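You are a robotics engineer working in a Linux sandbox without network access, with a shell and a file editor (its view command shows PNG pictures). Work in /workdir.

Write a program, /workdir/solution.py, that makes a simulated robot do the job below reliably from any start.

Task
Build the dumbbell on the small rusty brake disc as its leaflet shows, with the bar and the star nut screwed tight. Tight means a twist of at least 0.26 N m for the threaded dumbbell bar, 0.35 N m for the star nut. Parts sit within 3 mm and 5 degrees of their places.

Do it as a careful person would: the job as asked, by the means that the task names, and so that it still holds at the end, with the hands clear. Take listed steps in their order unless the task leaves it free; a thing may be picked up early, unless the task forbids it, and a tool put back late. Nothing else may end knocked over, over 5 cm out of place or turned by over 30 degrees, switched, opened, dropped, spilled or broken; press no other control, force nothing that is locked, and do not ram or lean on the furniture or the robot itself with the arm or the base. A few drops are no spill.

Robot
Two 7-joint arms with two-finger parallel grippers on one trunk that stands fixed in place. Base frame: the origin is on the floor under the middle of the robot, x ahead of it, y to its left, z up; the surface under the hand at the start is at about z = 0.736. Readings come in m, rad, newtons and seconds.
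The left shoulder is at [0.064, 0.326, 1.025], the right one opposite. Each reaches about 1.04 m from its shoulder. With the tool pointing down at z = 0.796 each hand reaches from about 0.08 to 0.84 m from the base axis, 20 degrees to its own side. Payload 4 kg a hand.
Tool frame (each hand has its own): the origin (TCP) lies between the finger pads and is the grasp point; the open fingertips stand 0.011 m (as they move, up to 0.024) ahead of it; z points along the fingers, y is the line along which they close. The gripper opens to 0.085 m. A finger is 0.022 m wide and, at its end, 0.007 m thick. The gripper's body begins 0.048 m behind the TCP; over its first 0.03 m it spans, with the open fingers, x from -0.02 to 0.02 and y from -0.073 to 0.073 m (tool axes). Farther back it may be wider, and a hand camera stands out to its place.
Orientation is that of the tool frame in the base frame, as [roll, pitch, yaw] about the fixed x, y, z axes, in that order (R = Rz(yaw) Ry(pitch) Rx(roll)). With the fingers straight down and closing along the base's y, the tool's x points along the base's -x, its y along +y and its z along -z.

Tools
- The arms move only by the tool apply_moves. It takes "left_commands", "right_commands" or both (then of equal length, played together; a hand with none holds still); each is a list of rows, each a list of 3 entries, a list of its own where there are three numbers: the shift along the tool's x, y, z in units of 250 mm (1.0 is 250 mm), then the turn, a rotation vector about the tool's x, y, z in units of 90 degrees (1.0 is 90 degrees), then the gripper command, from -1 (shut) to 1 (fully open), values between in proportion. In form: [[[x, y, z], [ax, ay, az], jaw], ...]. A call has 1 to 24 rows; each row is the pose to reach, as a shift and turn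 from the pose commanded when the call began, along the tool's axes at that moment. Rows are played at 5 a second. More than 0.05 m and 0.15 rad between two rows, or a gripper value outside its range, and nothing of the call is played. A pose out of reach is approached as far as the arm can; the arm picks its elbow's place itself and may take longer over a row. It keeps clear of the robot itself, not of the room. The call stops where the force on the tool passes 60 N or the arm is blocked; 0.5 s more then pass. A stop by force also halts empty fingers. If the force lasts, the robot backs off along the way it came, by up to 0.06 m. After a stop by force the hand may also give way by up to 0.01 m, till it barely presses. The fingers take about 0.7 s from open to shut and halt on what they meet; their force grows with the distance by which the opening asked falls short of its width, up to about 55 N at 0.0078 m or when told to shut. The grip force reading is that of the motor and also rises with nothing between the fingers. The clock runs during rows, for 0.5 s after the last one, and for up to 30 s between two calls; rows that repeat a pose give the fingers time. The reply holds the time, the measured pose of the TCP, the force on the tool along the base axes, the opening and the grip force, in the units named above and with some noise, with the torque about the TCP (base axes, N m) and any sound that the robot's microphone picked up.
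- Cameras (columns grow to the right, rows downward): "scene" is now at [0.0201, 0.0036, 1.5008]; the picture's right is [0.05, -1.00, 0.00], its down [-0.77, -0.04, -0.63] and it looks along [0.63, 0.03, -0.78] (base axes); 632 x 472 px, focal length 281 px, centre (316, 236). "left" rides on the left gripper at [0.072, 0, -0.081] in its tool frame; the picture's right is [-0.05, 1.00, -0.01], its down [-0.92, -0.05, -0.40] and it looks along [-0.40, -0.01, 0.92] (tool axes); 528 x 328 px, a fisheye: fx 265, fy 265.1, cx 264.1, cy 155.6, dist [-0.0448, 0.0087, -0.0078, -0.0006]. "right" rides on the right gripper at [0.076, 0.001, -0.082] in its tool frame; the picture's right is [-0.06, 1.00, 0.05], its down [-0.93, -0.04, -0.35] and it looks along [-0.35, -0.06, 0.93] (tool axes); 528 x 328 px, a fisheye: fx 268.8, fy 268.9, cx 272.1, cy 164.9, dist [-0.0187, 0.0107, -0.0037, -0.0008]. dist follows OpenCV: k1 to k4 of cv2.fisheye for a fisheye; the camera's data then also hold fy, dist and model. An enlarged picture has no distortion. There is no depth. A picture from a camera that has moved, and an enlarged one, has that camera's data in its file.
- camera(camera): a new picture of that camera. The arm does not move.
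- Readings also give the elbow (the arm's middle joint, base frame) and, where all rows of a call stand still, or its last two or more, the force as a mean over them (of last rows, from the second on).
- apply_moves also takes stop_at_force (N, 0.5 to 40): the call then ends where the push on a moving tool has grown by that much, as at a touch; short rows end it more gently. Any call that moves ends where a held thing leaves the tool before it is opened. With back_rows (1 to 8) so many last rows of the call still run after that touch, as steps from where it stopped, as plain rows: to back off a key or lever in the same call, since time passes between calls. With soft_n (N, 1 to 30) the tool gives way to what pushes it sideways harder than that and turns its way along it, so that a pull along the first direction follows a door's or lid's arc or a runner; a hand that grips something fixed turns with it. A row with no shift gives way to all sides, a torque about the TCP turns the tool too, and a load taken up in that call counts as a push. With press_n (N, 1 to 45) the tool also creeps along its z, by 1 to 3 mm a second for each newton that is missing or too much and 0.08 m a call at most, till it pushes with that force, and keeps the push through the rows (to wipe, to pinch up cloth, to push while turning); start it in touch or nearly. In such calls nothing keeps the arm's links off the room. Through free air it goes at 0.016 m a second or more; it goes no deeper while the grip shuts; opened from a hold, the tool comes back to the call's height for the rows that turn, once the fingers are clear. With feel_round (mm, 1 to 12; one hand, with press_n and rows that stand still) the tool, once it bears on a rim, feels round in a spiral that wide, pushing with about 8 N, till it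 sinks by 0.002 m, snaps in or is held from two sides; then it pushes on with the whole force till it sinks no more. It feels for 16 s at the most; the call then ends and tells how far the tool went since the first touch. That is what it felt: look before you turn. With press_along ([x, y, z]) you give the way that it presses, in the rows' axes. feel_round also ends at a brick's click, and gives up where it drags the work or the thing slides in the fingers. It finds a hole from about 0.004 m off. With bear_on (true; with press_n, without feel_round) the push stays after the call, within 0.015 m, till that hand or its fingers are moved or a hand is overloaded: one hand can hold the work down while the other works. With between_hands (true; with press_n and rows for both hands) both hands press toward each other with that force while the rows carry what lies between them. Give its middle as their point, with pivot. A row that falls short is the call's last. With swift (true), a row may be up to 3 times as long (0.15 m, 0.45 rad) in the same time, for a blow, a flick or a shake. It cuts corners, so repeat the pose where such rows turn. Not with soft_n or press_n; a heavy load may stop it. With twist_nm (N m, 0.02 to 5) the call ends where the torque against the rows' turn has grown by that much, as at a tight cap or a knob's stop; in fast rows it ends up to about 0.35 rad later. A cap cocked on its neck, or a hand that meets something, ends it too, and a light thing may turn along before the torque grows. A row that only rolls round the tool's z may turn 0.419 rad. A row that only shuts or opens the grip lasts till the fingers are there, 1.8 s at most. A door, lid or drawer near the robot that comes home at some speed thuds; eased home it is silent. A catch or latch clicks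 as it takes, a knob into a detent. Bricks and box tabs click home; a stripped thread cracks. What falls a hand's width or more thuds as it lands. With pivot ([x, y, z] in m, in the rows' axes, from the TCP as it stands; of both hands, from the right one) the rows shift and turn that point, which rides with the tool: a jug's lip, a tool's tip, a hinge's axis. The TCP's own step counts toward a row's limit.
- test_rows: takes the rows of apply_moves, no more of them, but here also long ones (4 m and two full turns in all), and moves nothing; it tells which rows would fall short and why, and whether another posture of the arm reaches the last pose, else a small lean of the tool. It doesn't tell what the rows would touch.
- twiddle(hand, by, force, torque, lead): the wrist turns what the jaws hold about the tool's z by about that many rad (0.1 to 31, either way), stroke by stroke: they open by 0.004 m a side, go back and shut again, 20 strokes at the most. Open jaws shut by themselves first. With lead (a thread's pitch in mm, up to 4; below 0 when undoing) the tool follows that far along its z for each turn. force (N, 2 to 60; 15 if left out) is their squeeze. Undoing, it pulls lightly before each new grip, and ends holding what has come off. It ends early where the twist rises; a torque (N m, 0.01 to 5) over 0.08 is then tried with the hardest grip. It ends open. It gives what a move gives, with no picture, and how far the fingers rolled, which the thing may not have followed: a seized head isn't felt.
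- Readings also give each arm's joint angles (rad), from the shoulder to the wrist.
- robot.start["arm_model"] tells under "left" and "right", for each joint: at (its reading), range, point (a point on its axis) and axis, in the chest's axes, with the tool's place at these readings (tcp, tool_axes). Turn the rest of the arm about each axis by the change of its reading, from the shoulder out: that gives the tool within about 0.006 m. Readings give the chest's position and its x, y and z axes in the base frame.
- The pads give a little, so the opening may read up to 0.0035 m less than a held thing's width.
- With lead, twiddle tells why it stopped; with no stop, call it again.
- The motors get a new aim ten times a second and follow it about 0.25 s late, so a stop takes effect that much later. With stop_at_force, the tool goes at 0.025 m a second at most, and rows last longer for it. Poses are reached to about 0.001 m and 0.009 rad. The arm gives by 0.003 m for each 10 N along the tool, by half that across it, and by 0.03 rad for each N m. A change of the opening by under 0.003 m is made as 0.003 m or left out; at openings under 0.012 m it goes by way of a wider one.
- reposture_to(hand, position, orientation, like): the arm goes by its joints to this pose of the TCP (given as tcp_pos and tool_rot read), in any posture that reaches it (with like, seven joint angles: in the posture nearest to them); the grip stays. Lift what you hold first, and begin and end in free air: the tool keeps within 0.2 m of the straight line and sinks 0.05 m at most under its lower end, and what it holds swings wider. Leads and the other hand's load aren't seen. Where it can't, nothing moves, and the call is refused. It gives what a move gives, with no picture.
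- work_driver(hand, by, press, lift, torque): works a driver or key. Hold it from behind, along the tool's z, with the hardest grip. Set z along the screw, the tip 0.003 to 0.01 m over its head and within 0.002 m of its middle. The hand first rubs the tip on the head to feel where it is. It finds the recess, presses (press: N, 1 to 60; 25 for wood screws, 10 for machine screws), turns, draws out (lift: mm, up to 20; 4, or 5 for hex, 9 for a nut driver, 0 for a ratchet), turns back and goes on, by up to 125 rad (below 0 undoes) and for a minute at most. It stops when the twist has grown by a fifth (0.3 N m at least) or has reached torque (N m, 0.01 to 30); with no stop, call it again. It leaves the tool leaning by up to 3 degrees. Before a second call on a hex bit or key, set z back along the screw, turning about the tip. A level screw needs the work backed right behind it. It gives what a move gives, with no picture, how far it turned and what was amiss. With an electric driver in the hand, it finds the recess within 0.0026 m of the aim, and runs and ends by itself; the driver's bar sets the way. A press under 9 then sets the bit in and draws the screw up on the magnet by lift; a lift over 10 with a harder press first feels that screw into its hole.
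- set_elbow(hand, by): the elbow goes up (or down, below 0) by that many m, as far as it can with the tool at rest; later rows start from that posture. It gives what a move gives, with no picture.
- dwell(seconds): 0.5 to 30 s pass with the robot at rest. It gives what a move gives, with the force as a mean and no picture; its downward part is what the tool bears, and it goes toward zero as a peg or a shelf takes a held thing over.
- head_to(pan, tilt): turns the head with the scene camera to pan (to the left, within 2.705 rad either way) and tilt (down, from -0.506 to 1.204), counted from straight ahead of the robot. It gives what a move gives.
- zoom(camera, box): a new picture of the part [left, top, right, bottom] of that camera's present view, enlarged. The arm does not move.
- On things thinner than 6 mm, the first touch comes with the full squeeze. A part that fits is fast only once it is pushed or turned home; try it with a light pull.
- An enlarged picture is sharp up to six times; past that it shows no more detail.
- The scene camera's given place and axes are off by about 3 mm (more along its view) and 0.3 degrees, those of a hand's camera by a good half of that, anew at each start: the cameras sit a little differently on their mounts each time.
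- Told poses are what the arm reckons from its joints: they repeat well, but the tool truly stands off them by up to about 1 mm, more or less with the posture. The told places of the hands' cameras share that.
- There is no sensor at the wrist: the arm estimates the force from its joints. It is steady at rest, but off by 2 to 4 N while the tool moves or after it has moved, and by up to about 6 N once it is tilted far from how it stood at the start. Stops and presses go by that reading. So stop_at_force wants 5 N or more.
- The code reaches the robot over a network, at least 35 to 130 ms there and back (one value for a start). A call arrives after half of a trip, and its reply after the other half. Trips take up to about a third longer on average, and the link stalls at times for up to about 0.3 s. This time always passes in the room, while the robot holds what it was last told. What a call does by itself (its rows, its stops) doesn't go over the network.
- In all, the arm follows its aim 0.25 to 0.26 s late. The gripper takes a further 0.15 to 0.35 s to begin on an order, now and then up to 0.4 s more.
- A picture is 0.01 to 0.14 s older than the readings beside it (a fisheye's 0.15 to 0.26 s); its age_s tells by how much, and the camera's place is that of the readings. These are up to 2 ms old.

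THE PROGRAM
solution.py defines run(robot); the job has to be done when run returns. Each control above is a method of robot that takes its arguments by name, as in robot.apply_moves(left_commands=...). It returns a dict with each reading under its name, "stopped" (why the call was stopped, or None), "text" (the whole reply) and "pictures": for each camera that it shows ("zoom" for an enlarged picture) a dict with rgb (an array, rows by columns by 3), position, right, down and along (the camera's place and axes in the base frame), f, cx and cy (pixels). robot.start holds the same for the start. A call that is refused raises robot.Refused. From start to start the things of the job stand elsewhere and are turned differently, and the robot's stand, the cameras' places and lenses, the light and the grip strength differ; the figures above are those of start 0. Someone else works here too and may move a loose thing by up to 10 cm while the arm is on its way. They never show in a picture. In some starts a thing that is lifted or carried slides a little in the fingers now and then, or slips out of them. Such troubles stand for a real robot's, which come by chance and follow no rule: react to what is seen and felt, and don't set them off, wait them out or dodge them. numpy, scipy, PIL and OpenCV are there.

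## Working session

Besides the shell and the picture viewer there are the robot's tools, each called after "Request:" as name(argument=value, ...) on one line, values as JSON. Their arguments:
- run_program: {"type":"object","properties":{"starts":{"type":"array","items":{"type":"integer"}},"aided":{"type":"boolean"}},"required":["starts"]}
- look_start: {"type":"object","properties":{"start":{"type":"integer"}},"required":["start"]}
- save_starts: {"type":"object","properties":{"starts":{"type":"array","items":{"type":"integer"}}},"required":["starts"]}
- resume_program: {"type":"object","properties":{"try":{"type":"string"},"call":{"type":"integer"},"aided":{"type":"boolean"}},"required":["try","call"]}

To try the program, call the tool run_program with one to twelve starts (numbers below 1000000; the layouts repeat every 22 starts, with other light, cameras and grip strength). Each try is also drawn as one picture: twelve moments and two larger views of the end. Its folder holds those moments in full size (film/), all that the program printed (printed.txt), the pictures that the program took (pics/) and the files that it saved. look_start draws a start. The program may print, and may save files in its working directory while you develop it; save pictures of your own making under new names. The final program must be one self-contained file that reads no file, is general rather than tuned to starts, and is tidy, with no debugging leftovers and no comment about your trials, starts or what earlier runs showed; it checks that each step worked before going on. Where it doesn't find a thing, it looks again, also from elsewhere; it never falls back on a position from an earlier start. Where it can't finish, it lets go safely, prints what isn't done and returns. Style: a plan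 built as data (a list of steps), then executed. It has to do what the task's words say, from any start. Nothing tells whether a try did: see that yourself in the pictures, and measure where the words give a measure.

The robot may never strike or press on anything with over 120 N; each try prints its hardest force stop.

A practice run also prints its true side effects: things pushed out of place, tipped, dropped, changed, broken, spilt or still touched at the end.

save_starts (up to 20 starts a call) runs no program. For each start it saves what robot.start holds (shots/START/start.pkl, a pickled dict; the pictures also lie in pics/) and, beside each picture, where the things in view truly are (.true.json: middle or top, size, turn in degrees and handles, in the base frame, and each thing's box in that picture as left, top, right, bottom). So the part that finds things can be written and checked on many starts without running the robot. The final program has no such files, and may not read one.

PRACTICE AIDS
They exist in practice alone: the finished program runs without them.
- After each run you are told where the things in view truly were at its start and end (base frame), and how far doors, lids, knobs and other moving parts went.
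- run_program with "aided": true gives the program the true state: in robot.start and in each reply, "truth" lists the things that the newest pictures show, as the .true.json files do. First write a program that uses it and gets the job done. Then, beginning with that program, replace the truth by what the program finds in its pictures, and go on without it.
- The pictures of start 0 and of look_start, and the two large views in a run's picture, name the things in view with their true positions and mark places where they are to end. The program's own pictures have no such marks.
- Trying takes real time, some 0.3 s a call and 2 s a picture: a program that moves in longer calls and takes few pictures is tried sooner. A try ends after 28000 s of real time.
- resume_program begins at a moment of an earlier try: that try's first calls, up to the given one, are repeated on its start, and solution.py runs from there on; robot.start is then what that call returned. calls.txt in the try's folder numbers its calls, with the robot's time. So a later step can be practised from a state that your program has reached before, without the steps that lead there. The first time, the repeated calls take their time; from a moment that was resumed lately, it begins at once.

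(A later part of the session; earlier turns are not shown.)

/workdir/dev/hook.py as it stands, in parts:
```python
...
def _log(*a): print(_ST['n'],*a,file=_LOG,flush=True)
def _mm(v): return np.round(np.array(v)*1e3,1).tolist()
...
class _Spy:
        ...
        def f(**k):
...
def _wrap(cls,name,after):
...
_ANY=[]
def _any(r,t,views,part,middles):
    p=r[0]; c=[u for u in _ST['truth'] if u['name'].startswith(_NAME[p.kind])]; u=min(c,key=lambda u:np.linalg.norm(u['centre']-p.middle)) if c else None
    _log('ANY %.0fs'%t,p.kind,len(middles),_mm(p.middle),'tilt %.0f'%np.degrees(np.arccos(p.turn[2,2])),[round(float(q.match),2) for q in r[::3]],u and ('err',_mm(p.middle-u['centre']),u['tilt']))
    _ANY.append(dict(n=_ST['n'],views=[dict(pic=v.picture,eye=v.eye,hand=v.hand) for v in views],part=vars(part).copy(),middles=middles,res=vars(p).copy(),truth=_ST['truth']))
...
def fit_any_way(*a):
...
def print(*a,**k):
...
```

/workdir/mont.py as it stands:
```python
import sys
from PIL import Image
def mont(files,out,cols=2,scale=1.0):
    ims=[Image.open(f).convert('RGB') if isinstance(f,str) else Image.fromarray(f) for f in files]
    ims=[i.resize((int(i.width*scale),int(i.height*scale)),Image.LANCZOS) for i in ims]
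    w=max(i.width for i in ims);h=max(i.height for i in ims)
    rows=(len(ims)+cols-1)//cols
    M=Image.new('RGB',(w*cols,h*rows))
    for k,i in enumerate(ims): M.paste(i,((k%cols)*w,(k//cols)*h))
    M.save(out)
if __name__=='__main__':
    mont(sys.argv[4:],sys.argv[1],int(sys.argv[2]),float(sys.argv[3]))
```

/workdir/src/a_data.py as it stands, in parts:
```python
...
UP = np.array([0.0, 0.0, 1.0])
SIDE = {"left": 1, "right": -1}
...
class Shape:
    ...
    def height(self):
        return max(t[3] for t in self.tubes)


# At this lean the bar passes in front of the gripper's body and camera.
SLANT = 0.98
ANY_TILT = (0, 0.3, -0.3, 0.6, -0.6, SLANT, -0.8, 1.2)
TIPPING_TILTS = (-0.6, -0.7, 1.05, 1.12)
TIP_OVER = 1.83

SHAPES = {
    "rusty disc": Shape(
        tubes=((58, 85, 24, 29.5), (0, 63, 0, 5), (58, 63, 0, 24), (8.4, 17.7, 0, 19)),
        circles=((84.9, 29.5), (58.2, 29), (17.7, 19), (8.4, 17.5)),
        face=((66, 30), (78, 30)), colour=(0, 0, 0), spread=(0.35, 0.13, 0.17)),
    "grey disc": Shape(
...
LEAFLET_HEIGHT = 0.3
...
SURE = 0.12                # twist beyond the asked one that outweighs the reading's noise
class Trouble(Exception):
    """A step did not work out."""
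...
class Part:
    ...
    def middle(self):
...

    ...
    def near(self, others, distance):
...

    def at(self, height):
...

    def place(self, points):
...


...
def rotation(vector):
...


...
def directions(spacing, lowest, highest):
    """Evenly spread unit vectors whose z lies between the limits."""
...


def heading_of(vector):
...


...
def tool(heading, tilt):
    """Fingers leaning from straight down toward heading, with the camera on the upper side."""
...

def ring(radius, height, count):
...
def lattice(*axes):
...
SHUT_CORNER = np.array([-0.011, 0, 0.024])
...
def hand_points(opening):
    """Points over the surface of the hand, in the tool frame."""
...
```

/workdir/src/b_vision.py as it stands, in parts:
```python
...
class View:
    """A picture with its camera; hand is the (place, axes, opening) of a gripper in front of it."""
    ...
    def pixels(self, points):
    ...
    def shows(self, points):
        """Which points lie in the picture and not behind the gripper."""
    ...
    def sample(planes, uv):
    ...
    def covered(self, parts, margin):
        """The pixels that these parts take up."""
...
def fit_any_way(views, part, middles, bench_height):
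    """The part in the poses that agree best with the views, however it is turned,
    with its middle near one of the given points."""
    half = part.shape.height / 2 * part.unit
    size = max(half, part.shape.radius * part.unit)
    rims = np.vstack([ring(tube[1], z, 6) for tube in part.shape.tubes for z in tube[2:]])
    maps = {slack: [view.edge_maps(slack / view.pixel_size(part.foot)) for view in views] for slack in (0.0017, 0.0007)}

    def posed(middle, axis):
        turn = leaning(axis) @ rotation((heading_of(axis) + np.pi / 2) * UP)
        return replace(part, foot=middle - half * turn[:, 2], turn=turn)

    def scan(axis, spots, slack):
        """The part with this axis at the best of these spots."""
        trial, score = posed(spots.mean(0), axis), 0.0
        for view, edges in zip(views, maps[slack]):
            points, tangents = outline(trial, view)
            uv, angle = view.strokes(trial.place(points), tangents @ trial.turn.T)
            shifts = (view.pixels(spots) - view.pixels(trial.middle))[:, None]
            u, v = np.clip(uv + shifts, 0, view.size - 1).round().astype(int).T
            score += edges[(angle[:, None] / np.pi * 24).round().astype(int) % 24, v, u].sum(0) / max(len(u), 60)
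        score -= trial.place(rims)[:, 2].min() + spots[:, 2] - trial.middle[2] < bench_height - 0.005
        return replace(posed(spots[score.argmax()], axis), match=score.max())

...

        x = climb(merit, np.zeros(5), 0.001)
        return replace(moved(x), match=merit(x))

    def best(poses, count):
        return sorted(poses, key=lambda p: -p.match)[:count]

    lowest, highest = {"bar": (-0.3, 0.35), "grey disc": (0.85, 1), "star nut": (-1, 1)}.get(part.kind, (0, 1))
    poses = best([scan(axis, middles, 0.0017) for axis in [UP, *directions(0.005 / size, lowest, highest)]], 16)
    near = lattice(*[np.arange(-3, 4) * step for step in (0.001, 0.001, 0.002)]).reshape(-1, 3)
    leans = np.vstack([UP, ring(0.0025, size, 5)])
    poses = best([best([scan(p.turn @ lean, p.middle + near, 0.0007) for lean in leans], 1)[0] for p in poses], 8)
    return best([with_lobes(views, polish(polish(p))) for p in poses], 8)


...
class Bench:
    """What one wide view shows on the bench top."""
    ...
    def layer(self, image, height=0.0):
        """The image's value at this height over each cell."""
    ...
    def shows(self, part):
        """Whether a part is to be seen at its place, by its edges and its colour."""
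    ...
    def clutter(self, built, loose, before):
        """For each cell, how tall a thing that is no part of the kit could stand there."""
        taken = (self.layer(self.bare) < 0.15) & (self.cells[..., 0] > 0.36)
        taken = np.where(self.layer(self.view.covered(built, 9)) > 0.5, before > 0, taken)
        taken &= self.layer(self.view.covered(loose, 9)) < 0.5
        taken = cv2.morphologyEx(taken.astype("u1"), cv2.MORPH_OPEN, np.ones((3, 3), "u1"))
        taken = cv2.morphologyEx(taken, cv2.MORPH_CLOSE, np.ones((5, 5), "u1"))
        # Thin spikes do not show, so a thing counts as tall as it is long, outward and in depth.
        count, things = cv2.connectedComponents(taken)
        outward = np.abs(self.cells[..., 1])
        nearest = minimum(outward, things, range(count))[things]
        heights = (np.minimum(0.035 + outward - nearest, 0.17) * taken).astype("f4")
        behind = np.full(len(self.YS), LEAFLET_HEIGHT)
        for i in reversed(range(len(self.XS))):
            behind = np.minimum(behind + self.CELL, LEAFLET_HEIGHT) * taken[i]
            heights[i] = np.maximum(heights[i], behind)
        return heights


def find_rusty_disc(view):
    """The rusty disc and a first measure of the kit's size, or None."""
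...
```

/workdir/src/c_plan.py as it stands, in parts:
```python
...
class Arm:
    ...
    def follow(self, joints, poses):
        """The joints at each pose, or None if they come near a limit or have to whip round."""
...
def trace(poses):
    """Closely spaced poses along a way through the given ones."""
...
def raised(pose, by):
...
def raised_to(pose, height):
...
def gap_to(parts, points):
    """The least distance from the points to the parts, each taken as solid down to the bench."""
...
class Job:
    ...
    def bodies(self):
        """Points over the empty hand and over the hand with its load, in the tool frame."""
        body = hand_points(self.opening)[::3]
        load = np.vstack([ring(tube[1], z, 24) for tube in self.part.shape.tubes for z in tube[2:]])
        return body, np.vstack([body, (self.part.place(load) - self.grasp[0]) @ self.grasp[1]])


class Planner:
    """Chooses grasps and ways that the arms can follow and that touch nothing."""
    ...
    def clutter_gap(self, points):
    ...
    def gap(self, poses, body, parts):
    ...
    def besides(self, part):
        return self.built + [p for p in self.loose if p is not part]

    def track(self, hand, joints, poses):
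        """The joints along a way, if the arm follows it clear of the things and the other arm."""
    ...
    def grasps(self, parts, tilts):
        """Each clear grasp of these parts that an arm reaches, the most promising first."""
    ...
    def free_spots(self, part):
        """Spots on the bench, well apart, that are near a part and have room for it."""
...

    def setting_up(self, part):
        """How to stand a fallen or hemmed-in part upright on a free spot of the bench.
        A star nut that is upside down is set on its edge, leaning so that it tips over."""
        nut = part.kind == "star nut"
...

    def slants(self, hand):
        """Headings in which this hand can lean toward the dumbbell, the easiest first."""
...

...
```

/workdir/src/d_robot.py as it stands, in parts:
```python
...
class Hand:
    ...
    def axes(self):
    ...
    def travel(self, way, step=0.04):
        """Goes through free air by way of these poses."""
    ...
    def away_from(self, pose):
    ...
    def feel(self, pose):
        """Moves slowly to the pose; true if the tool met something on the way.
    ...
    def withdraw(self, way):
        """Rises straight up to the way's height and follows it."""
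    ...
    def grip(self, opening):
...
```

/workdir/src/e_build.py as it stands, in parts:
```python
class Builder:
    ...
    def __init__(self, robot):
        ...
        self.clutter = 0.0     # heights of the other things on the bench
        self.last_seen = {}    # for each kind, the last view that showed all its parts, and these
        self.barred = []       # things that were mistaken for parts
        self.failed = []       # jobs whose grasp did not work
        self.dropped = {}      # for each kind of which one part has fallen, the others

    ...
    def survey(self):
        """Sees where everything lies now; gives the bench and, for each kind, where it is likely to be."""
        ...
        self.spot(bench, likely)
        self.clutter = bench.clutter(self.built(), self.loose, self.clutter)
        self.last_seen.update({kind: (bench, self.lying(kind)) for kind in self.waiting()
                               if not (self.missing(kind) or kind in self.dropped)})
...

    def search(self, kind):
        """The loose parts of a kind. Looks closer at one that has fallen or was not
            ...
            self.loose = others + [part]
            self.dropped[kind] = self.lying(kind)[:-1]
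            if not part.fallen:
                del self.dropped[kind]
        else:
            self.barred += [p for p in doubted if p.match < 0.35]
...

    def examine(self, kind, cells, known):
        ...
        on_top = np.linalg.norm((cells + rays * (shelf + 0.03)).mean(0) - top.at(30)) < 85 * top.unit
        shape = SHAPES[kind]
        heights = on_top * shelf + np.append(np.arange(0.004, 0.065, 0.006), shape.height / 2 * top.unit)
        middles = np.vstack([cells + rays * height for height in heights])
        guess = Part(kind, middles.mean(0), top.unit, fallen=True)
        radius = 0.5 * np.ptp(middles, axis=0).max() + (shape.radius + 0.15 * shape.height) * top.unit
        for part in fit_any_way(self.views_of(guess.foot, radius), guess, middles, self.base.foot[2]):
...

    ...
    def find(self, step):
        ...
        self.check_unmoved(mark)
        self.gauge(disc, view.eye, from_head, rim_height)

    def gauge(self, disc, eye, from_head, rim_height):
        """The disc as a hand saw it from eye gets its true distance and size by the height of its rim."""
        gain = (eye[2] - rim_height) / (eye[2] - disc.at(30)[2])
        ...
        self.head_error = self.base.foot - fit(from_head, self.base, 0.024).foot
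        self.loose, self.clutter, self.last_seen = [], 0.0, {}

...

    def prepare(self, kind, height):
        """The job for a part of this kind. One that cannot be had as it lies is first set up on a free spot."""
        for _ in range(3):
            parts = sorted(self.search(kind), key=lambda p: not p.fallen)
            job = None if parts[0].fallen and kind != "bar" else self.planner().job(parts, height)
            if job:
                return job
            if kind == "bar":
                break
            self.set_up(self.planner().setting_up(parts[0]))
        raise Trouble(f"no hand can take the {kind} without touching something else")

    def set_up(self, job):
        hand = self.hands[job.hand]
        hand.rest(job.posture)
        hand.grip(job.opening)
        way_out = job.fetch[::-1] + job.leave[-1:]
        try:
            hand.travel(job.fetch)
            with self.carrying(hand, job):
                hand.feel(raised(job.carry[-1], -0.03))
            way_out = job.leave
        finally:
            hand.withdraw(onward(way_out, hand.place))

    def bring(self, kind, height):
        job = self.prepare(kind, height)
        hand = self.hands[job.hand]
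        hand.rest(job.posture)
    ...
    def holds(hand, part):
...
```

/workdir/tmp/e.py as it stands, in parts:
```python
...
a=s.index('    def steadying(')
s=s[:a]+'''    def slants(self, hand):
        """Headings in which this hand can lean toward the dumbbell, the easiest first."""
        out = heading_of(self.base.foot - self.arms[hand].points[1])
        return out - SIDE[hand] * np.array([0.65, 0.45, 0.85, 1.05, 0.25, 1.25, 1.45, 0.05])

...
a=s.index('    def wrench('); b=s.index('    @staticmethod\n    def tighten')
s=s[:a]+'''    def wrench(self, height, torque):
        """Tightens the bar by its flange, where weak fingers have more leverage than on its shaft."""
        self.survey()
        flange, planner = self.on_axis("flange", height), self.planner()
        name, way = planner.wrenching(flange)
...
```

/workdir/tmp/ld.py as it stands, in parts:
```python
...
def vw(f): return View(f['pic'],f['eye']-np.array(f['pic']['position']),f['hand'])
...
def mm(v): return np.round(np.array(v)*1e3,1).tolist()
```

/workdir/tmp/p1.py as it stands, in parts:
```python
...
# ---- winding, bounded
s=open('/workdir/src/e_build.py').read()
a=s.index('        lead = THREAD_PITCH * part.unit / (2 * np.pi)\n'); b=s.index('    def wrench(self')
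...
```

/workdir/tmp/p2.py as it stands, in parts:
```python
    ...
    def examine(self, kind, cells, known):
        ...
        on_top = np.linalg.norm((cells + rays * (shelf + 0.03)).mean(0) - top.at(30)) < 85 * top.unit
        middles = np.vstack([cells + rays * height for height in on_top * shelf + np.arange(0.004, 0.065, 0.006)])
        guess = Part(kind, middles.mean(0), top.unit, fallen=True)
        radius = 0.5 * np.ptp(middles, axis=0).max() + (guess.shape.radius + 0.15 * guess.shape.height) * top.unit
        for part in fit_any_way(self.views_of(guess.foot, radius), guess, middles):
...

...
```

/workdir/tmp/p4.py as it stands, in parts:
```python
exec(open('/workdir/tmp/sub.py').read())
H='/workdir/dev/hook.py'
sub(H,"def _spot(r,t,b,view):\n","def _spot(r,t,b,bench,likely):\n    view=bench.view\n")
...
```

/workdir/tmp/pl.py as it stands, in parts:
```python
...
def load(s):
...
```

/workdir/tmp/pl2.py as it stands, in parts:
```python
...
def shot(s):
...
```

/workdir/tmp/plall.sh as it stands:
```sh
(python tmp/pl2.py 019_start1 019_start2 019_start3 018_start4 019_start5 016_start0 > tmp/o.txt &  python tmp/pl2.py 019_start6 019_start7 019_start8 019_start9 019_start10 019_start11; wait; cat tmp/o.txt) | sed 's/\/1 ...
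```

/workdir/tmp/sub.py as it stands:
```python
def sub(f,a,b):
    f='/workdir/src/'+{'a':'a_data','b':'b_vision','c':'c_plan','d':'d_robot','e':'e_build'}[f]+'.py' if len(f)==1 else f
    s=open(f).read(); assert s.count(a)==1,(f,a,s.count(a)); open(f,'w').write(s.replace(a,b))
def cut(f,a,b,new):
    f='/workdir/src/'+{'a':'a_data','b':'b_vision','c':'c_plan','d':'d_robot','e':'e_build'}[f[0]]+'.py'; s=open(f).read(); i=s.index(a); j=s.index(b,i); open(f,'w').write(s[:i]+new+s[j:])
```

View /workdir/tmp/a.png

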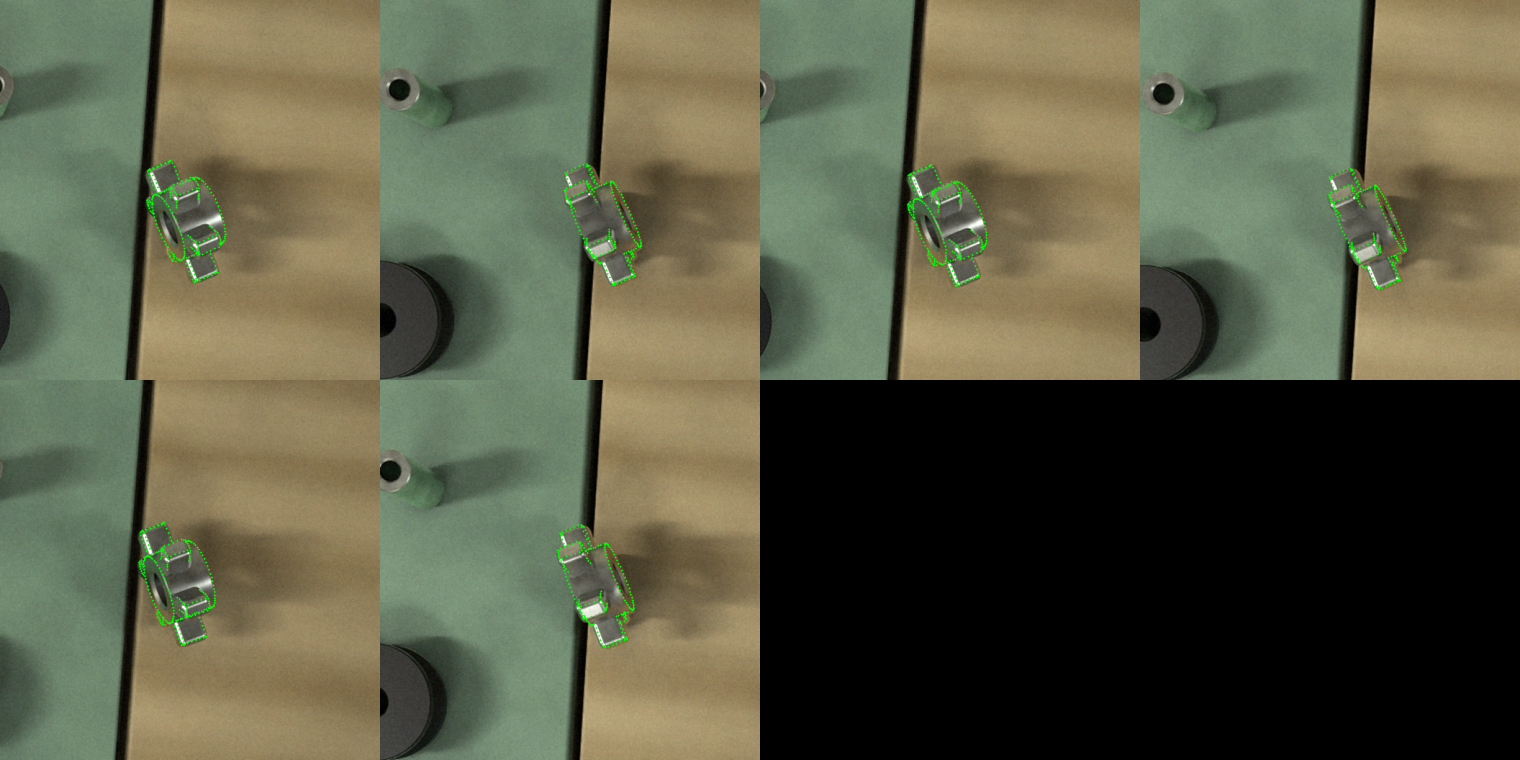

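```bash
cd /workdir && cat > tmp/ed.py <<'EOF'
exec(open('/workdir/tmp/sub.py').read())
sub('a','''ANY_TILT = (0, 0.3, -0.3, 0.6, -0.6, SLANT, -0.8, 1.2)
TIPPING_TILTS = (-0.6, -0.7, 1.05, 1.12)
TIP_OVER = 1.83
''','''ANY_TILT = (0, 0.3, -0.3, 0.6, -0.55, -0.7, -0.85, SLANT, 1.08, 1.2, -1.2, 1.55, -1.55)
''')
cut('c','    def setting_up(self, part):','    def slants(','''    def putting_down(self, job, seat):
        """The job with its ways to a seat on the bench, or None if the arm cannot do it so."""
        (rest, joints), (body, loaded) = self.arms[job.hand].rests[job.posture], job.bodies()
        grasp, others, leave = job.grasp, self.besides(job.part), [raised_to(seat, self.high), rest]
        if self.gap(trace([raised(seat, 0.002)] + leave), body, others) < 0.005:
            return None
        for level in grasp[0][2] + np.array([0.07, 0.14, 0.33]):
            carry = [raised_to(grasp, level), raised_to(seat, level), raised(seat, 0.02)]
            if self.gap(trace(carry), loaded, others) > 0.005:
                fetch = leave[:1] + carry[1::-1]
                if (self.gap(trace([carry[0], grasp]), body, others) > 0.0025
                        and self.track(job.hand, joints, [rest] + fetch + [grasp] + carry + [seat] + leave)):
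                    return replace(job, fetch=fetch, carry=carry, leave=leave)
                break
        return None

    def setting_up(self, part):
        """How to bring a fallen or hemmed-in part to a free spot of the bench: upright, or leaning
        so that it tips upright, or else lying, to be taken anew. None if there is no way."""
        shape, ways_up = part.shape, [p for p in (part, part.flipped) if p.turn[2, 2] > -0.5]
        spots, turns = list(self.free_spots(part)), sorted(np.arange(-3, 5) * np.pi / 4, key=abs)
        good, poor = ((0, 0.5, -0.5, 0.9, -0.9, 1.31, -1.31), (np.pi,)) if shape.height < 30 else ((0,), (1.57, -1.57))
        for leans in (good, poor):
            for job in islice(self.grasps(ways_up, ANY_TILT), 60):
                axis, (place, axes) = (part if part.kind == "star nut" else job.part).turn[:, 2], job.grasp
                level = rotation((heading_of(axes[:, 1]) - np.pi / 2) * UP)
                upright = np.array([np.cross(axes[:, 1], axis), axes[:, 1], axis])
                for lean, spot, turn in product(leans, spots, turns):
                    spin = rotation(turn * UP) @ level @ rotation((0, lean, 0)) @ upright
                    stand = np.abs([shape.radius * np.sin(lean), shape.height / 2 * np.cos(lean)]).sum()
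                    seat = spot + stand * part.unit * UP + spin @ (place - part.middle), spin @ axes
                    whole = seat[1][2, 2] < -0.3 and self.putting_down(job, seat)
                    if whole:
                        return whole
        return None

''')
sub('c','[p for p in self.loose if p is not part]','[p for p in self.loose if not (part and p.near([part], 1e-6))]')
sub('e','''        shape = SHAPES[kind]
        heights = on_top * shelf + np.append(np.arange(0.004, 0.065, 0.006), shape.height / 2 * top.unit)
        middles = np.vstack([cells + rays * height for height in heights])
''','''        middles = np.vstack([cells + rays * height for height in on_top * shelf + np.arange(0.004, 0.065, 0.006)])
''')
sub('e','(shape.radius + 0.15 * shape.height)','(guess.shape.radius + 0.15 * guess.shape.height)')
sub('b','''    poses = best([scan(axis, middles, 0.0017) for axis in [UP, *directions(0.005 / size, lowest, highest)]], 16)''',
'''    poses = best([scan(axis, middles, 0.0017) for axis in directions(0.005 / size, lowest, highest)], 15)
    poses.append(scan(UP, middles * (1, 1, 0) + (bench_height + half) * UP, 0.0017))''')
sub('b','''    with its middle near one of the given points."""''','''    with its middle near one of the given points or standing on the bench below one."""''')
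EOF
python tmp/ed.py; sed -i 's/^    if not j and kind!=.bar.:$/    if 0:/' tmp/pl3.py
python tmp/pl3.py 1 "star nut:flip" "star nut:lie" "star nut:flip" "star nut:lie" "star nut:out" "star nut:in" washer:in > tmp/o.txt &
cd /workdir; python tmp/pl3.py 2 grip:lie grip:lie sprocket:lie sprocket:out guard:out guard:in sprocket:in;  wait; cat tmp/o.txt
```

```text
grip:lie lu1.08 | ru-1.2 | ru1.08 | ru0.98 | ru1.2 | lu1.08 | ru1.08 | lu-0.85 | lu-0.85 | ru-1.55
grip:lie ru-0.85 | lu-1.2 | ru-0.85 | lu-0.85 | ru1.08 | lu-0.85 | ru1.08 | lu0.98 | ru-1.2 | ru1.08
sprocket:lie lu-1.55 | lu1.55 | ru1.55 | lu1.55 | ru-1.2 | lu1.55 | lu1.55 | ru-1.55 | lu-1.55 | ru-1.55
sprocket:out ls-0.3 | lu0.98 | lu0.98 | ru0.6 | ru-0.55 | lu-0.3 | rs-0.3 | ru0.98 | lu-0.55 | rs-0.3
guard:out lu0.6 | ru-0.3 | lu0.98 | ru-0.3 | lu0.6 | rs-0.3 | lu0.6 | lu-0.3 | lu0.6 | lu-0.55
guard:in rs0.3 | lu0.3 | lu0.3 | rs0.3 | lu0.3 | ls0.3 | lu0.3 | lu0.3 | lu0.3 | lu0.3
sprocket:in ru-0.55 | lu-0.55 | lu-0.55 | lu-0.55 | lu-0.55 | ru-0.55 | lu-0.55 | ru-0.55 | lu-0.55 | ru-0.55
star nut:flip ru0.98 | FAIL[0.66 0.07]a-3.0h0 | ru0.98 | lu-0.55 | lu-0.7 | lu-0.7 | lu-0.7 | lu-0.7 | lu0.98 | lu0.98
star nut:lie lu1.55 | FAIL[0.59 0.19]a0.1h0 | ls-1.2 | lu-1.55 | ls-0.85 | rs-0.7 | ls-1.2 | ru-0.85 | ls-0.85 | ru-1.55
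star nut:flip lu-0.7 | ru-0.7 | lu-0.7 | ru0.98 | rs1.08 | lu-0.7 | ru-0.3 | lu0.98 | ru0.98 | ru0.6
star nut:lie lu-0.85 | lu-1.2 | rs-1.2 | ru1.55 | ru-1.2 | ru1.55 | FAIL[ 0.55 -0.11]a2.9h0 | lu1.55 | ru1.55 | lu1.55
star nut:out FAIL[0.63 0.09]a0.8h6 9s | FAIL[0.62 0.08]a0.1h0 | FAIL[ 0.65 -0.04]a-0.7h4 | rs0 | ls0.3 | FAIL[0.66 0.03]a0.9h6 9s | FAIL[ 0.58 -0.06]a-0.7h6 13s | lu0.3 | ru0 | ls0.3
star nut:in FAIL[ 0.56 -0.02]a-1.8h0 | FAIL[0.47 0.09]a2.5h0 | FAIL[0.51 0.02]a-3.0h0 | FAIL[ 0.56 -0.01]a-1.2h0 | FAIL[0.46 0.02]a3.1h0 | FAIL[ 0.6  -0.09]a-1.5h0 | FAIL[0.48 0.04]a2.2h0 | FAIL[0.62 0.02]a0.7h0 | FAIL[0.52 0.12]a1.9h0 | FAIL[0.59 0.06]a0.8h0
washer:in FAIL[ 0.6  -0.01]a-0.9h0 | FAIL[0.51 0.11]a1.6h0 | FAIL[0.51 0.02]a-3.0h0 | FAIL[0.59 0.02]a-0.3h0 | FAIL[ 0.55 -0.02]a-0.8h0 | FAIL[ 0.64 -0.05]a-0.1h0 | FAIL[ 0.47 -0.03]a-2.3h0 | FAIL[ 0.58 -0.06]a-1.7h0 | FAIL[0.58 0.09]a0.4h0 | FAIL[ 0.6  -0.01]a-0.7h0
```

```bash
cd /workdir && cat > tmp/ed.py <<'EOF'
exec(open('/workdir/tmp/sub.py').read())
sub('a','''        return max(t[3] for t in self.tubes)
''','''        return max(t[3] for t in self.tubes)

    @property
    def rims(self):
        return np.vstack([ring(tube[1], z, 24) for tube in self.tubes for z in tube[2:]])
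''')
sub('b','''    rims = np.vstack([ring(tube[1], z, 6) for tube in part.shape.tubes for z in tube[2:]])
''','')
sub('b','trial.place(rims)','trial.place(part.shape.rims)')
sub('c','''        load = np.vstack([ring(tube[1], z, 24) for tube in self.part.shape.tubes for z in tube[2:]])
        return body, np.vstack([body, (self.part.place(load) - self.grasp[0]) @ self.grasp[1]])''',
'''        return body, np.vstack([body, (self.part.place(self.part.shape.rims) - self.grasp[0]) @ self.grasp[1]])''')
sub('c','''    def slants(''','''    def nudging(self, part):
        """A hand, its posture and a way for its shut fingers that pushes a part toward more room.
        A part that could roll is pushed on its end."""
        axis, others, body = part.turn[:, 2], self.besides(part), hand_points(0.0)
        rims, lying = part.place(part.shape.rims), abs(axis[2]) < 0.5

        def room(push):
            ahead = [rims + distance * push for distance in (0.02, 0.04, 0.06)]
            return sum(min(gap_to(others, points), self.clutter_gap(points)) for points in ahead)

        pushes = sorted((p for p in ring(1, 0, 18) if abs(p @ axis) > 0.75 or not lying), key=room, reverse=True)
        nearer_first = sorted(SIDE, key=lambda hand: -SIDE[hand] * part.foot[1])
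        for push, hand, tilt in product(pushes[:len(pushes) // 2], nearer_first, (0, 0.5, SLANT)):
            posture = "slanted" if tilt == SLANT else "upright"
            rest, joints = self.arms[hand].rests[posture]
            back = axis * np.sign(push @ axis) * part.shape.height / 2 if lying else push * part.shape.radius
            spot = part.middle - back * part.unit - 0.024 * push
            spot[2] = max(part.middle[2] - 0.008, self.base.foot[2] + 0.003)
            for heading in heading_of(spot - self.arms[hand].points[1]) + np.array([0, 0.6, -0.6, 1.2, -1.2]):
                axes = tool(heading, tilt)
                start = spot - axes @ (SHUT_CORNER * (tilt > 0, 0, 1)), axes
                end = start[0] + 0.07 * push, axes
                way = [rest, raised_to(start, self.high), raised(start, 0.06), start, end, raised_to(end, self.high)]
                if self.gap(trace(way), body, others) > 0.003 and self.track(hand, joints, way + [rest]):
                    return hand, posture, way
        raise Trouble(f"no hand can take the {part.kind} without touching something else")

    def slants(''')
cut('e','    def prepare(self','    def set_up(','''    def prepare(self, kind, height):
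        """The job for a part of this kind. One that cannot be had as it lies
        is first set up on a free spot, or at least pushed clear."""
        for _ in range(4):
            parts, planner = sorted(self.search(kind), key=lambda p: not p.fallen), self.planner()
            job = None if parts[0].fallen and kind != "bar" else planner.job(parts, height)
            if job:
                return job
            job = None if kind == "bar" else planner.setting_up(parts[0])
            self.dropped[kind] = parts[1:]
            if job:
                self.set_up(job)
            else:
                self.nudge(*planner.nudging(parts[0]))
        raise Trouble(f"the {kind} does not come to lie so that a hand can take it")

    def nudge(self, name, posture, way):
        hand, (rest, *approach, start, end, above) = self.hands[name], way
        hand.rest(posture)
        hand.grip(0)
        try:
            hand.travel(approach)
            if not hand.feel(start):
                hand.feel(end)
        finally:
            hand.withdraw([raised_to(hand.pose, above[0][2]), rest])

''')
sub('e','''            self.dropped[kind] = self.lying(kind)[:-1]
            if not part.fallen:
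                del self.dropped[kind]
''','''            if not part.fallen:
                self.dropped.pop(kind, None)
''')
s=open('/workdir/src/e_build.py').read().replace('self.dropped','self.upset').replace("self.upset = {}      # for each kind of which one part has fallen, the others","self.upset = {}        # for each kind of which one part may lie anyhow, the others")
open('/workdir/src/e_build.py','w').write(s)
sub('/workdir/dev/hook.py',"_ANY=[]\n","_wrap(Planner,'nudging',lambda r,t,*a:_log('NUDGE %.1fs'%t,r[0],r[1],_mm(r[2][3][0]),_mm(r[2][4][0])))\n_ANY=[]\n")
sub('/workdir/dev/hook.py',"def _any(r,t,views,part,middles):","def _any(r,t,views,part,middles,z0):")
EOF
python tmp/ed.py; cat tmp/pl2.py | head -20; cat > tmp/nu.py <<'EOF'
exec(open('/workdir/tmp/pl2.py').read().split("if __name__")[0])
for run,n in (('021_start47',244),('021_start50',267),('021_start45',533)):
    D=load(run); f=[f for f in D['any'] if f['n']==n][-1]; v=[v for v in D['views'] if v['n']<n and v['hand'] is None][-1]
    A=shot(int(run.split('start')[1])%22)[0]; base=Part(**v['base']); built=[base]+[Part(k,base.at(z),base.unit) for k,z in v['stack']]
    p=Part(**f['res']) if n!=533 else fit_any_way([vw(x) for x in f['views']],Part(**f['part']),f['middles'],base.foot[2])[0]
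    loose=[Part(**q) for q in v['loose'] if q['kind']!=p.kind]
    cl=0.0
    for w in D['views']:
        if w['n']<n and w['hand'] is None:
            b=Part(**w['base']); cl=Bench(vw(w),b.foot[2],b.unit,b).clutter([b]+[Part(k,b.at(z),b.unit) for k,z in w['stack']],[Part(**q) for q in w['loose']]+[p]*(w is v),cl)
    pl=Planner(A,built,loose,cl,[]); t=time.time(); j=pl.setting_up(p); print(run,j and (j.hand,j.posture,j.tilt,mm(j.grasp[0]-p.middle)),round(time.time()-t))
    try: h,po,w=pl.nudging(p); print(h,po,mm(w[3][0]-p.middle),mm(w[4][0]-w[3][0]),w[3][1][:,2].round(2),p.turn[:,2].round(2),round(time.time()-t))
    except Trouble as e: print(e)
EOF
python tmp/nu.py
```

```text
exec(open('/workdir/tmp/ld.py').read())
import time,json
def sim(arms,base,loose,cl):
    built=[base]; out=[]
    for st in PLAN[1:]:
        t=time.time(); pl=Planner(arms,built,loose,cl,[])
        if st['do']=='screw':
            try:
                r=pl.steadying()[0][0]
                if st['part']=='bar': r+=pl.steadying(pl.wrenching(Part('flange',base.at(6),base.unit))[0])[0][0]
            except Trouble: r='FAIL'
            out.append('hold'+r); continue
        try: j=pl.job([p for p in loose if p.kind==st["part"]],st["rests_at"]); p=j.part; out.append(f"{st['part'][:3]} {j.hand[0]}{j.heading:.1f}/{j.tilt:.1f} g{np.linalg.norm((j.carry[2][0]-j.carry[0][0])[:2])*100:.0f},{np.linalg.norm((j.carry[2][0]-base.foot)[:2])*100:.0f}"+("^%.0f"%((j.carry[1][0]-j.carry[0][0])[2]*100) if j.carry[1][0][2]>j.carry[0][0][2] else "")+(f" {time.time()-t:.0f}s" if time.time()-t>3 else ''))
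        except AttributeError: p=[p for p in loose if p.kind==st['part']][0]; out.append(f"FAIL {p.kind} {p.foot[:2].round(2)} {time.time()-t:.0f}s")
        loose.remove(p); built.append(Part(p.kind,base.at(st['rests_at'] if p.kind!='bar' else 6),p.unit))
    print(' | '.join(out),flush=True)
def shot(s):
    S=pickle.load(open(f'shots/{s}/start.pkl','rb')); T=json.load(open(f'shots/{s}/pics/000_scene.true.json'))['things']; u=T[0]['size'][0]/170
    P=[Part(k,np.r_[t['centre'][:2],t['foot_top_z'][0]],u,rotation(UP*np.radians(t['yaw']))) for k in list(SHAPES)[:8]+['block'] for t in T if t['name'].startswith(NAME[k])]
    return {h:Arm(S,h) for h in SIDE},P[0],P[1:],Bench(View(S['pictures']['scene']),P[0].foot[2],u)
021_start47 None 3
no hand can take the grip without touching something else
021_start50 ('right', 'upright', 1.08, [16.8, -5.0, 9.8]) 2
right upright [73.3, -7.0, 16.0] [-65.8, -23.9, 0.0] [ 0.  0. -1.] [ 0.96 -0.29  0.01] 2
021_start45 ('left', 'slanted', -1.2, [-4.3, 9.7, 2.2]) 0
left upright [0.4, 32.1, 16.0] [-12.2, -68.9, 0.0] [ 0.  0. -1.] [-0.41  0.91  0.02] 0
```

```bash
cd /workdir && sed "s/(('021_start47',244),.*/(('021_start47',244),):/" tmp/nu.py > tmp/nu2.py && cat >> tmp/nu2.py <<'EOF'
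print(p.middle,p.turn[:,2],[(q.kind,q.foot[:2].round(2)) for q in loose],base.foot)
im=cv2.applyColorMap((cl/0.3*255).astype('u1'),cv2.COLORMAP_JET); k=5
im=cv2.resize(im,None,fx=k,fy=k,interpolation=cv2.INTER_NEAREST)
for q in [p]+loose+built:
    for x in q.place(q.shape.rims): cv2.circle(im,(int((x[1]+.62)/.004*k),int((x[0]-.24)/.004*k)),1,(255,255,255),-1)
cv2.imwrite('tmp/a.png',im[::-1,::-1][:650,300:1200])
EOF
python tmp/nu2.py
```

```text
021_start47 None 2
no hand can take the grip without touching something else
[0.79600116 0.02382944 0.75543631] [0.17252856 0.98494981 0.01038102] [('grey disc', array([0.5 , 0.26])), ('sprocket', array([ 0.51, -0.12])), ('guard', array([ 0.7 , -0.28])), ('washer', array([ 0.49, -0.22])), ('star nut', array([0.7 , 0.31])), ('block', array([0.71, 0.12]))] [0.56445578 0.03392083 0.73917263]
```

View /workdir/tmp/a.png

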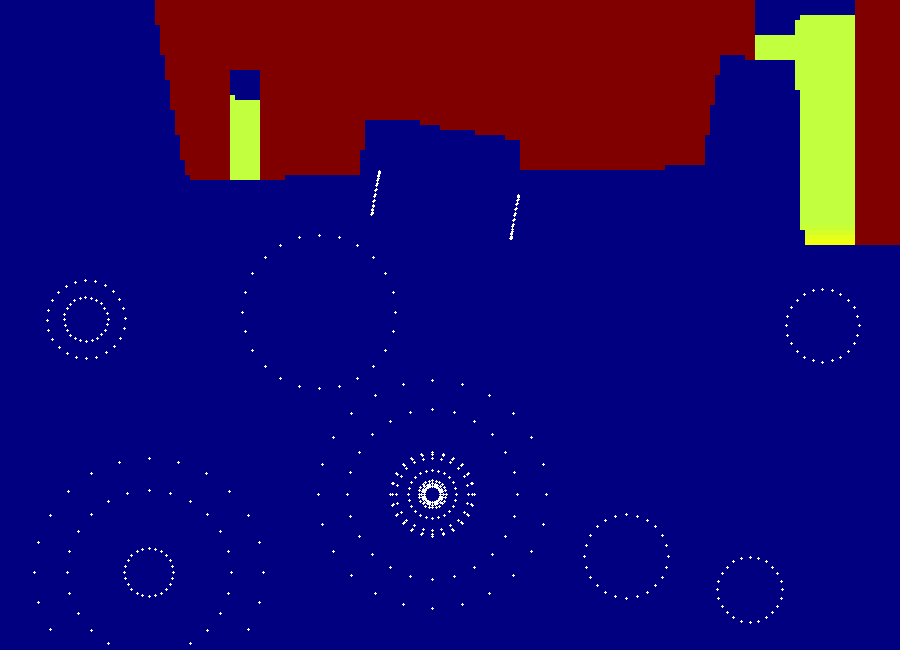

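```bash
cd /workdir && python - <<'EOF'
exec(open('/workdir/tmp/ld.py').read())
for s in (0,3,7,10):
    S=pickle.load(open(f'shots/{s}/start.pkl','rb')); P=S['pictures']; H=View(P['scene'])
    import json; z0=json.load(open(f'shots/{s}/pics/000_scene.true.json'))['things'][0]['foot_top_z'][0]
    for cam,ys in (('left',np.arange(0.0,.2,.003)),('right',np.arange(-.42,-.25,.003))):
        L=View(P[cam]); best=[]
        g=[cv2.GaussianBlur(v.picture['rgb'].mean(2).astype('f4'),(0,0),b) for v,b in ((H,.7),(L,1.3))]
        for x0 in np.arange(.72,.88,.004):
            for k in np.arange(0,.9,.03):
                G=lattice(ys,np.arange(.01,.16,.003)).reshape(-1,2); Q=np.c_[x0+k*G[:,1],G[:,0],z0+G[:,1]]; ok=L.shows(Q)
                if ok.sum()<800: continue
                a,b=[View.sample([i],v.pixels(Q[ok]))[0] for i,v in zip(g,(H,L))]; best.append((np.corrcoef(a,b)[0,1],x0,k))
        print(s,cam,np.round(max(best),3) if best else None)
D=load('021_start47'); f=[f for f in D['any'] if f['n']==244][-1]; L=vw(f['views'][0]); w=[v for v in D['views'] if v['hand'] is None][1]; H=vw(w); z0=w['base']['foot'][2]; best=[]
g=[cv2.GaussianBlur(v.picture['rgb'].mean(2).astype('f4'),(0,0),b) for v,b in ((H,.7),(L,2))]
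for x0 in np.arange(.79,.85,.002):
    for k in np.arange(0,.9,.02):
        G=lattice(np.arange(-.05,.1,.002),np.arange(.035,.1,.002)).reshape(-1,2); Q=np.c_[x0+k*G[:,1],G[:,0],z0+G[:,1]]; ok=L.shows(Q)
        if ok.sum()>500: a,b=[View.sample([i],v.pixels(Q[ok]))[0] for i,v in zip(g,(H,L))]; best.append((np.corrcoef(a,b)[0,1],x0,k))
print(max(best))
EOF
cat >> tmp/nu2.py <<'EOF'
rims=p.place(p.shape.rims)
for q in ring(1,0,18):
    if abs(q@p.turn[:,2])>.75: print(q.round(2),[(round(gap_to(pl.besides(p),rims+d*q),3),pl.clutter_gap(rims+d*q)) for d in (.02,.04,.06)])
EOF
python tmp/nu2.py | tail -9 | sed 's/np.float64//g'
```

```text
0 left [0.394 0.744 0.9  ]
0 right [0.449 0.72  0.   ]
3 left [0.413 0.72  0.   ]
3 right [0.32 0.72 0.  ]
7 left [0.856 0.86  0.21 ]
7 right [0.36 0.8  0.9 ]
10 left [0.262 0.86  0.06 ]
10 right [0.024 0.88  0.9  ]
(np.float64(0.9311710016804695), np.float64(0.8300000000000001), np.float64(0.66))
[0.5  0.87 0.  ] [((0.03), 0.0), ((0.037), 0.0), ((0.047), 0.0)]
[0.17 0.98 0.  ] [((0.023), 0.0), ((0.024), 0.0), ((0.029), 0.0)]
[-0.17  0.98  0.  ] [((0.017), 0.0), ((0.01), 0.0), ((0.008), 0.0)]
[-0.5   0.87  0.  ] [((0.011), 0.0), ((-0.003), 0.012), ((-0.012), 0.012)]
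[-0.77 -0.64  0.  ] [((0.022), 0.024), ((0.021), 0.024), ((0.025), 0.06)]
[-0.5  -0.87  0.  ] [((0.029), 0.024), ((0.035), 0.024), ((0.044), 0.024)]
[-0.17 -0.98  0.  ] [((0.036), 0.012), ((0.047), 0.012), ((0.06), 0.024)]
[ 0.17 -0.98  0.  ] [((0.041), 0.012), ((0.056), 0.004), ((0.073), 0.004)]
[ 0.5  -0.87  0.  ] [((0.045), 0.004), ((0.063), 0.0), ((0.082), 0.0)]
```

```bash
cd /workdir && cat > tmp/ed.py <<'EOF'
exec(open('/workdir/tmp/sub.py').read())
sub('b','''            heights[i] = np.maximum(heights[i], behind)
        return heights
''','''            heights[i] = np.maximum(heights[i], behind)
        # The kit's leaflet, at the back of the bench, leans away.
        leaflet = (heights > 0.99 * LEAFLET_HEIGHT) & (outward < 0.25) & ~taken[self.XS < 0.76][-1]
        return np.where(leaflet, np.minimum(1.8 * self.CELL * np.cumsum(leaflet, 0), heights), heights).astype("f4")
''')
sub('c','''            back = axis * np.sign(push @ axis) * part.shape.height / 2 if lying else push * part.shape.radius
            spot = part.middle - back * part.unit - 0.024 * push
''','''            way_in, size = (axis * np.sign(push @ axis), part.shape.height / 2) if lying else (push, part.shape.radius)
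            spot = part.middle - way_in * (size * part.unit + 0.018)
''')
sub('c','''                end = start[0] + 0.07 * push, axes
''','''                end = start[0] + 0.01 * way_in + 0.055 * push, axes
''')
EOF
python tmp/ed.py; python tmp/nu.py; bash tmp/plall.sh | cut -c1-200 | grep -c FAIL; sed -i "s/^for run,n,kinds in .*/for run,n,kinds in (('021_start22',92,['bar']),):/; /if k=='bar':/,+1d" tmp/fp.py; python tmp/fp.py
```

```text
021_start47 None 5
no hand can take the grip without touching something else
021_start50 ('right', 'upright', 0.98, [18.0, -5.4, 9.3]) 2
right upright [68.0, -20.4, 16.0] [-61.3, -15.9, -0.1] [ 0.  0. -1.] [ 0.96 -0.29  0.01] 2
021_start45 ('left', 'slanted', -1.2, [-4.3, 9.7, 2.2]) 0
left upright [-11.1, 24.9, 16.0] [-5.5, -63.3, -0.2] [ 0.  0. -1.] [-0.41  0.91  0.02] 0
0
021_start22 92 bar 0.54 0 [708.8, 246.9, -1.2] [0.71  0.247 0.736]
```

```bash
cd /workdir && sed "s/(('021_start47',244),.*/(('021_start47',244),):/" tmp/nu.py > tmp/nu2.py && cat >> tmp/nu2.py <<'EOF'
print(cl[(Bench.XS>.81)&(Bench.XS<.88)][::2][:,(Bench.YS>-.1)&(Bench.YS<.2)][:,::6].round(2))
for q in (p,p.flipped):
    print([(round(h[1],1),h[2]) for c,h in pl.holds(q,ANY_TILT)][:30], len(list(pl.grasps([q],ANY_TILT))))
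axis=p.turn[:,2]; spot=p.middle+axis*(52.5*p.unit+.018); spot[2]-=.008
for hand in SIDE:
  for tilt in (0,.5,SLANT):
    o=[]
    for hd in heading_of(spot - A[hand].points[1]) + np.array([0, 0.6, -0.6, 1.2, -1.2]):
        ax=tool(hd,tilt); st=spot - ax @ (SHUT_CORNER * (tilt > 0, 0, 1)), ax; rest,jo=A[hand].rests['slanted' if tilt==SLANT else 'upright']
        P=st[0]+hand_points(0)@ax.T
        o.append((round(float(gap_to(pl.besides(p),P)),3),pl.clutter_gap(P),bool(A[hand].follow(jo,trace([rest,raised_to(st,pl.high),st]))),bool(pl.track(hand,jo,[rest,raised_to(st,pl.high),st]))))
    print(hand,tilt,o)
EOF
python tmp/nu2.py | sed 's/np.float64//g'
```

```text
021_start47 None 4
no hand can take the grip without touching something else
[[0.   0.   0.   0.   0.   0.   0.   0.   0.   0.   0.   0.   0.  ]
 [0.   0.   0.   0.   0.   0.   0.   0.   0.01 0.01 0.01 0.01 0.17]
 [0.01 0.01 0.01 0.   0.   0.   0.   0.   0.02 0.02 0.02 0.03 0.17]
 [0.03 0.03 0.03 0.   0.   0.   0.   0.   0.04 0.04 0.04 0.04 0.17]
 [0.04 0.04 0.04 0.   0.   0.   0.   0.   0.05 0.05 0.05 0.06 0.17]
 [0.06 0.06 0.06 0.01 0.01 0.   0.   0.   0.06 0.06 0.06 0.07 0.17]
 [0.07 0.07 0.07 0.03 0.02 0.01 0.   0.   0.08 0.08 0.08 0.09 0.17]
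 [0.09 0.09 0.09 0.04 0.04 0.03 0.01 0.01 0.09 0.09 0.09 0.1  0.17]
 [0.1  0.1  0.1  0.06 0.05 0.04 0.03 0.03 0.11 0.11 0.11 0.12 0.17]]
[((1.4), 1.55), ((1.2), 1.55), ((1.4), 1.55), ((1.2), 1.55), ((-1.9), -1.55), ((-1.7), -1.55), ((-1.9), -1.55), ((-1.7), -1.55), ((-1.9), -1.55), ((-1.7), -1.55), ((-1.9), -1.55), ((-1.7), -1.55)] 0
[((-1.7), 1.55), ((-1.6), 1.55), ((-1.6), 1.55), ((-1.7), 1.55), ((-1.6), 1.55), ((-1.6), 1.55), ((1.4), -1.55), ((1.6), -1.55), ((1.6), -1.55), ((1.4), -1.55), ((1.6), -1.55), ((1.6), -1.55)] 0
left 0 [(0.021, 0.0, False, False), (0.015, 0.0, False, False), (0.015, 0.0, False, False), (0.015, 0.0, False, False), (0.015, 0.0, False, False)]
left 0.5 [(0.015, 0.0, True, True), (0.006, 0.0, False, False), (0.006, 0.0, False, False), (0.006, 0.0, False, False), (0.006, 0.0, False, False)]
left 0.98 [(-0.003, 0.0, True, True), (-0.007, 0.0, False, False), (-0.008, 0.0, True, True), (-0.0, 0.0, False, False), (0.002, 0.0, False, False)]
right 0 [(0.015, 0.0, False, False), (0.015, 0.0, False, False), (0.019, 0.0, False, False), (0.015, 0.0, False, False), (0.015, 0.0, False, False)]
right 0.5 [(0.006, 0.0, False, False), (0.007, 0.0, False, False), (0.013, 0.0, False, False), (0.017, 0.0, False, False), (0.007, 0.0, False, False)]
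right 0.98 [(-0.008, 0.0, True, False), (0.007, 0.0, True, True), (-0.003, 0.0, False, False), (0.023, 0.0, False, False), (-0.003, 0.0, False, False)]
```

```bash
cd /workdir && cat > tmp/ed.py <<'EOF'
exec(open('/workdir/tmp/sub.py').read())
cut('c','    def nudging(self','    def slants(','''    def nudging(self, part):
        """A hand, its posture and a way for its shut fingers that moves a part toward more room.
        One that lies on its side is pushed on its end or, if it is the grip, rolled by its top."""
        axis, others, body = part.turn[:, 2], self.besides(part), hand_points(0.0)
        radius, half = part.shape.radius * part.unit, part.shape.height / 2 * part.unit
        rated = []
        for push in ring(1, 0, 18):
            if abs(axis[2]) > 0.5:
                spot = part.middle - (radius + 0.018) * push - 0.008 * UP
            elif abs(push @ axis) > 0.75:
                spot = part.middle - (half + 0.018) * axis * np.sign(push @ axis) - 0.008 * UP
            elif abs(push @ axis) < 0.2 and part.kind == "grip":
                spot = part.middle + radius * (0.75 * UP - 0.6 * push)
            else:
                continue
            spot[2] = max(spot[2], self.base.foot[2] + 0.003)
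            ahead = [part.place(part.shape.rims) + distance * push for distance in (0.01, 0.025, 0.04)]
            rated.append((sum(min(gap_to(others, rims), self.clutter_gap(rims)) for rims in ahead), spot, push))
        roomy = sorted(rated, key=lambda r: -r[0])[:len(rated) * 2 // 3]
        nearer_first = sorted(SIDE, key=lambda hand: -SIDE[hand] * part.foot[1])
        for (_, spot, push), hand, tilt in product(roomy, nearer_first, (0, 0.5, SLANT)):
            posture = "slanted" if tilt == SLANT else "upright"
            rest, joints = self.arms[hand].rests[posture]
            for heading in heading_of(spot - self.arms[hand].points[1]) + np.array([0, 0.6, -0.6, 1.2, -1.2]):
                axes = tool(heading, tilt)
                start = spot - axes @ (SHUT_CORNER * (tilt > 0, 0, 1)), axes
                end = start[0] + 0.05 * push, axes
                way = [rest, raised_to(start, self.high), raised(start, 0.06), start, end, raised_to(end, self.high)]
                if self.gap(trace(way), body, others) > 0.003 and self.track(hand, joints, way + [rest]):
                    return hand, posture, way
        raise Trouble(f"no hand can take the {part.kind} without touching something else")

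''')
sub('e','''            if not hand.feel(start):
                hand.feel(end)
''','''            hand.feel(start)
            if hand.away_from(start) < 0.006:
                hand.feel(end)
''')
EOF
python tmp/ed.py; python tmp/nu.py
```

```text
021_start47 None 4
right slanted [-23.0, -6.1, 35.7] [50.0, 0.0, 0.0] [ 0.74  0.37 -0.56] [0.17 0.98 0.01] 7
021_start50 ('right', 'upright', 0.98, [18.0, -5.4, 9.3]) 1
right upright [1.7, 9.8, 36.4] [-8.7, -49.2, 0.0] [ 0.  0. -1.] [ 0.96 -0.29  0.01] 1
021_start45 ('left', 'slanted', -1.2, [-4.3, 9.7, 2.2]) 0
left upright [-11.1, 24.9, 16.6] [-8.7, -49.2, 0.0] [ 0.  0. -1.] [-0.41  0.91  0.02] 0
```

```bash
cd /workdir && cat > tmp/ed.py <<'EOF'
exec(open('/workdir/tmp/sub.py').read())
sub('b','''        """For each cell, how tall a thing that is no part of the kit could stand there."""
''','''        """For each cell, how tall a thing that is no part of the kit could stand there.
        What the dumbbell or a fallen part hides counts as it was before."""
        hidden = self.view.covered(built + [p for p in loose if p.fallen], 9)
''')
sub('b','self.layer(self.view.covered(built, 9)) > 0.5','self.layer(hidden) > 0.5')
sub('b','self.view.covered(loose, 9)','self.view.covered([p for p in loose if not p.fallen], 9)')
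s=open('/workdir/src/e_build.py').read().replace('self.loose, self.clutter)\n','self.loose, self.first_clutter)\n'); open('/workdir/src/e_build.py','w').write(s)
sub('e','''        self.last_seen = {} ''','''        self.first_clutter = 0.0
        self.last_seen = {} ''')
sub('e','''        self.gauge(disc, view.eye, from_head, rim_height)
''','''        self.gauge(disc, view.eye, from_head, rim_height)
        self.survey()
        self.first_clutter = self.clutter
''')
sub('e','self.loose, self.clutter, self.last_seen = [], 0.0, {}','self.loose, self.last_seen = [], {}')
EOF
python tmp/ed.py; grep -n "first_clutter" src/e_build.py; sed -i "s/if w\['n'\]<n and w\['hand'\] is None:/if w is v or w is D['views'][1]:/" tmp/nu.py; python tmp/nu.py
```

```text
14:        self.first_clutter = 0.0
121:        self.clutter = bench.clutter(self.built(), self.loose, self.first_clutter)
152:        self.clutter = bench.clutter(self.built(), self.loose, self.first_clutter)
220:        self.first_clutter = self.clutter
021_start47 None 3
right slanted [-1.9, -6.0, 35.7] [-50.0, 0.0, 0.0] [ 0.75  0.36 -0.56] [0.17 0.98 0.01] 5
021_start50 ('right', 'upright', 0.98, [18.0, -5.4, 9.3]) 1
right upright [1.7, 9.8, 36.4] [-8.7, -49.2, 0.0] [ 0.  0. -1.] [ 0.96 -0.29  0.01] 1
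021_start45 ('left', 'slanted', -1.2, [-4.3, 9.7, 2.2]) 0
left upright [-11.1, 24.9, 16.6] [-8.7, -49.2, 0.0] [ 0.  0. -1.] [-0.41  0.91  0.02] 0
```

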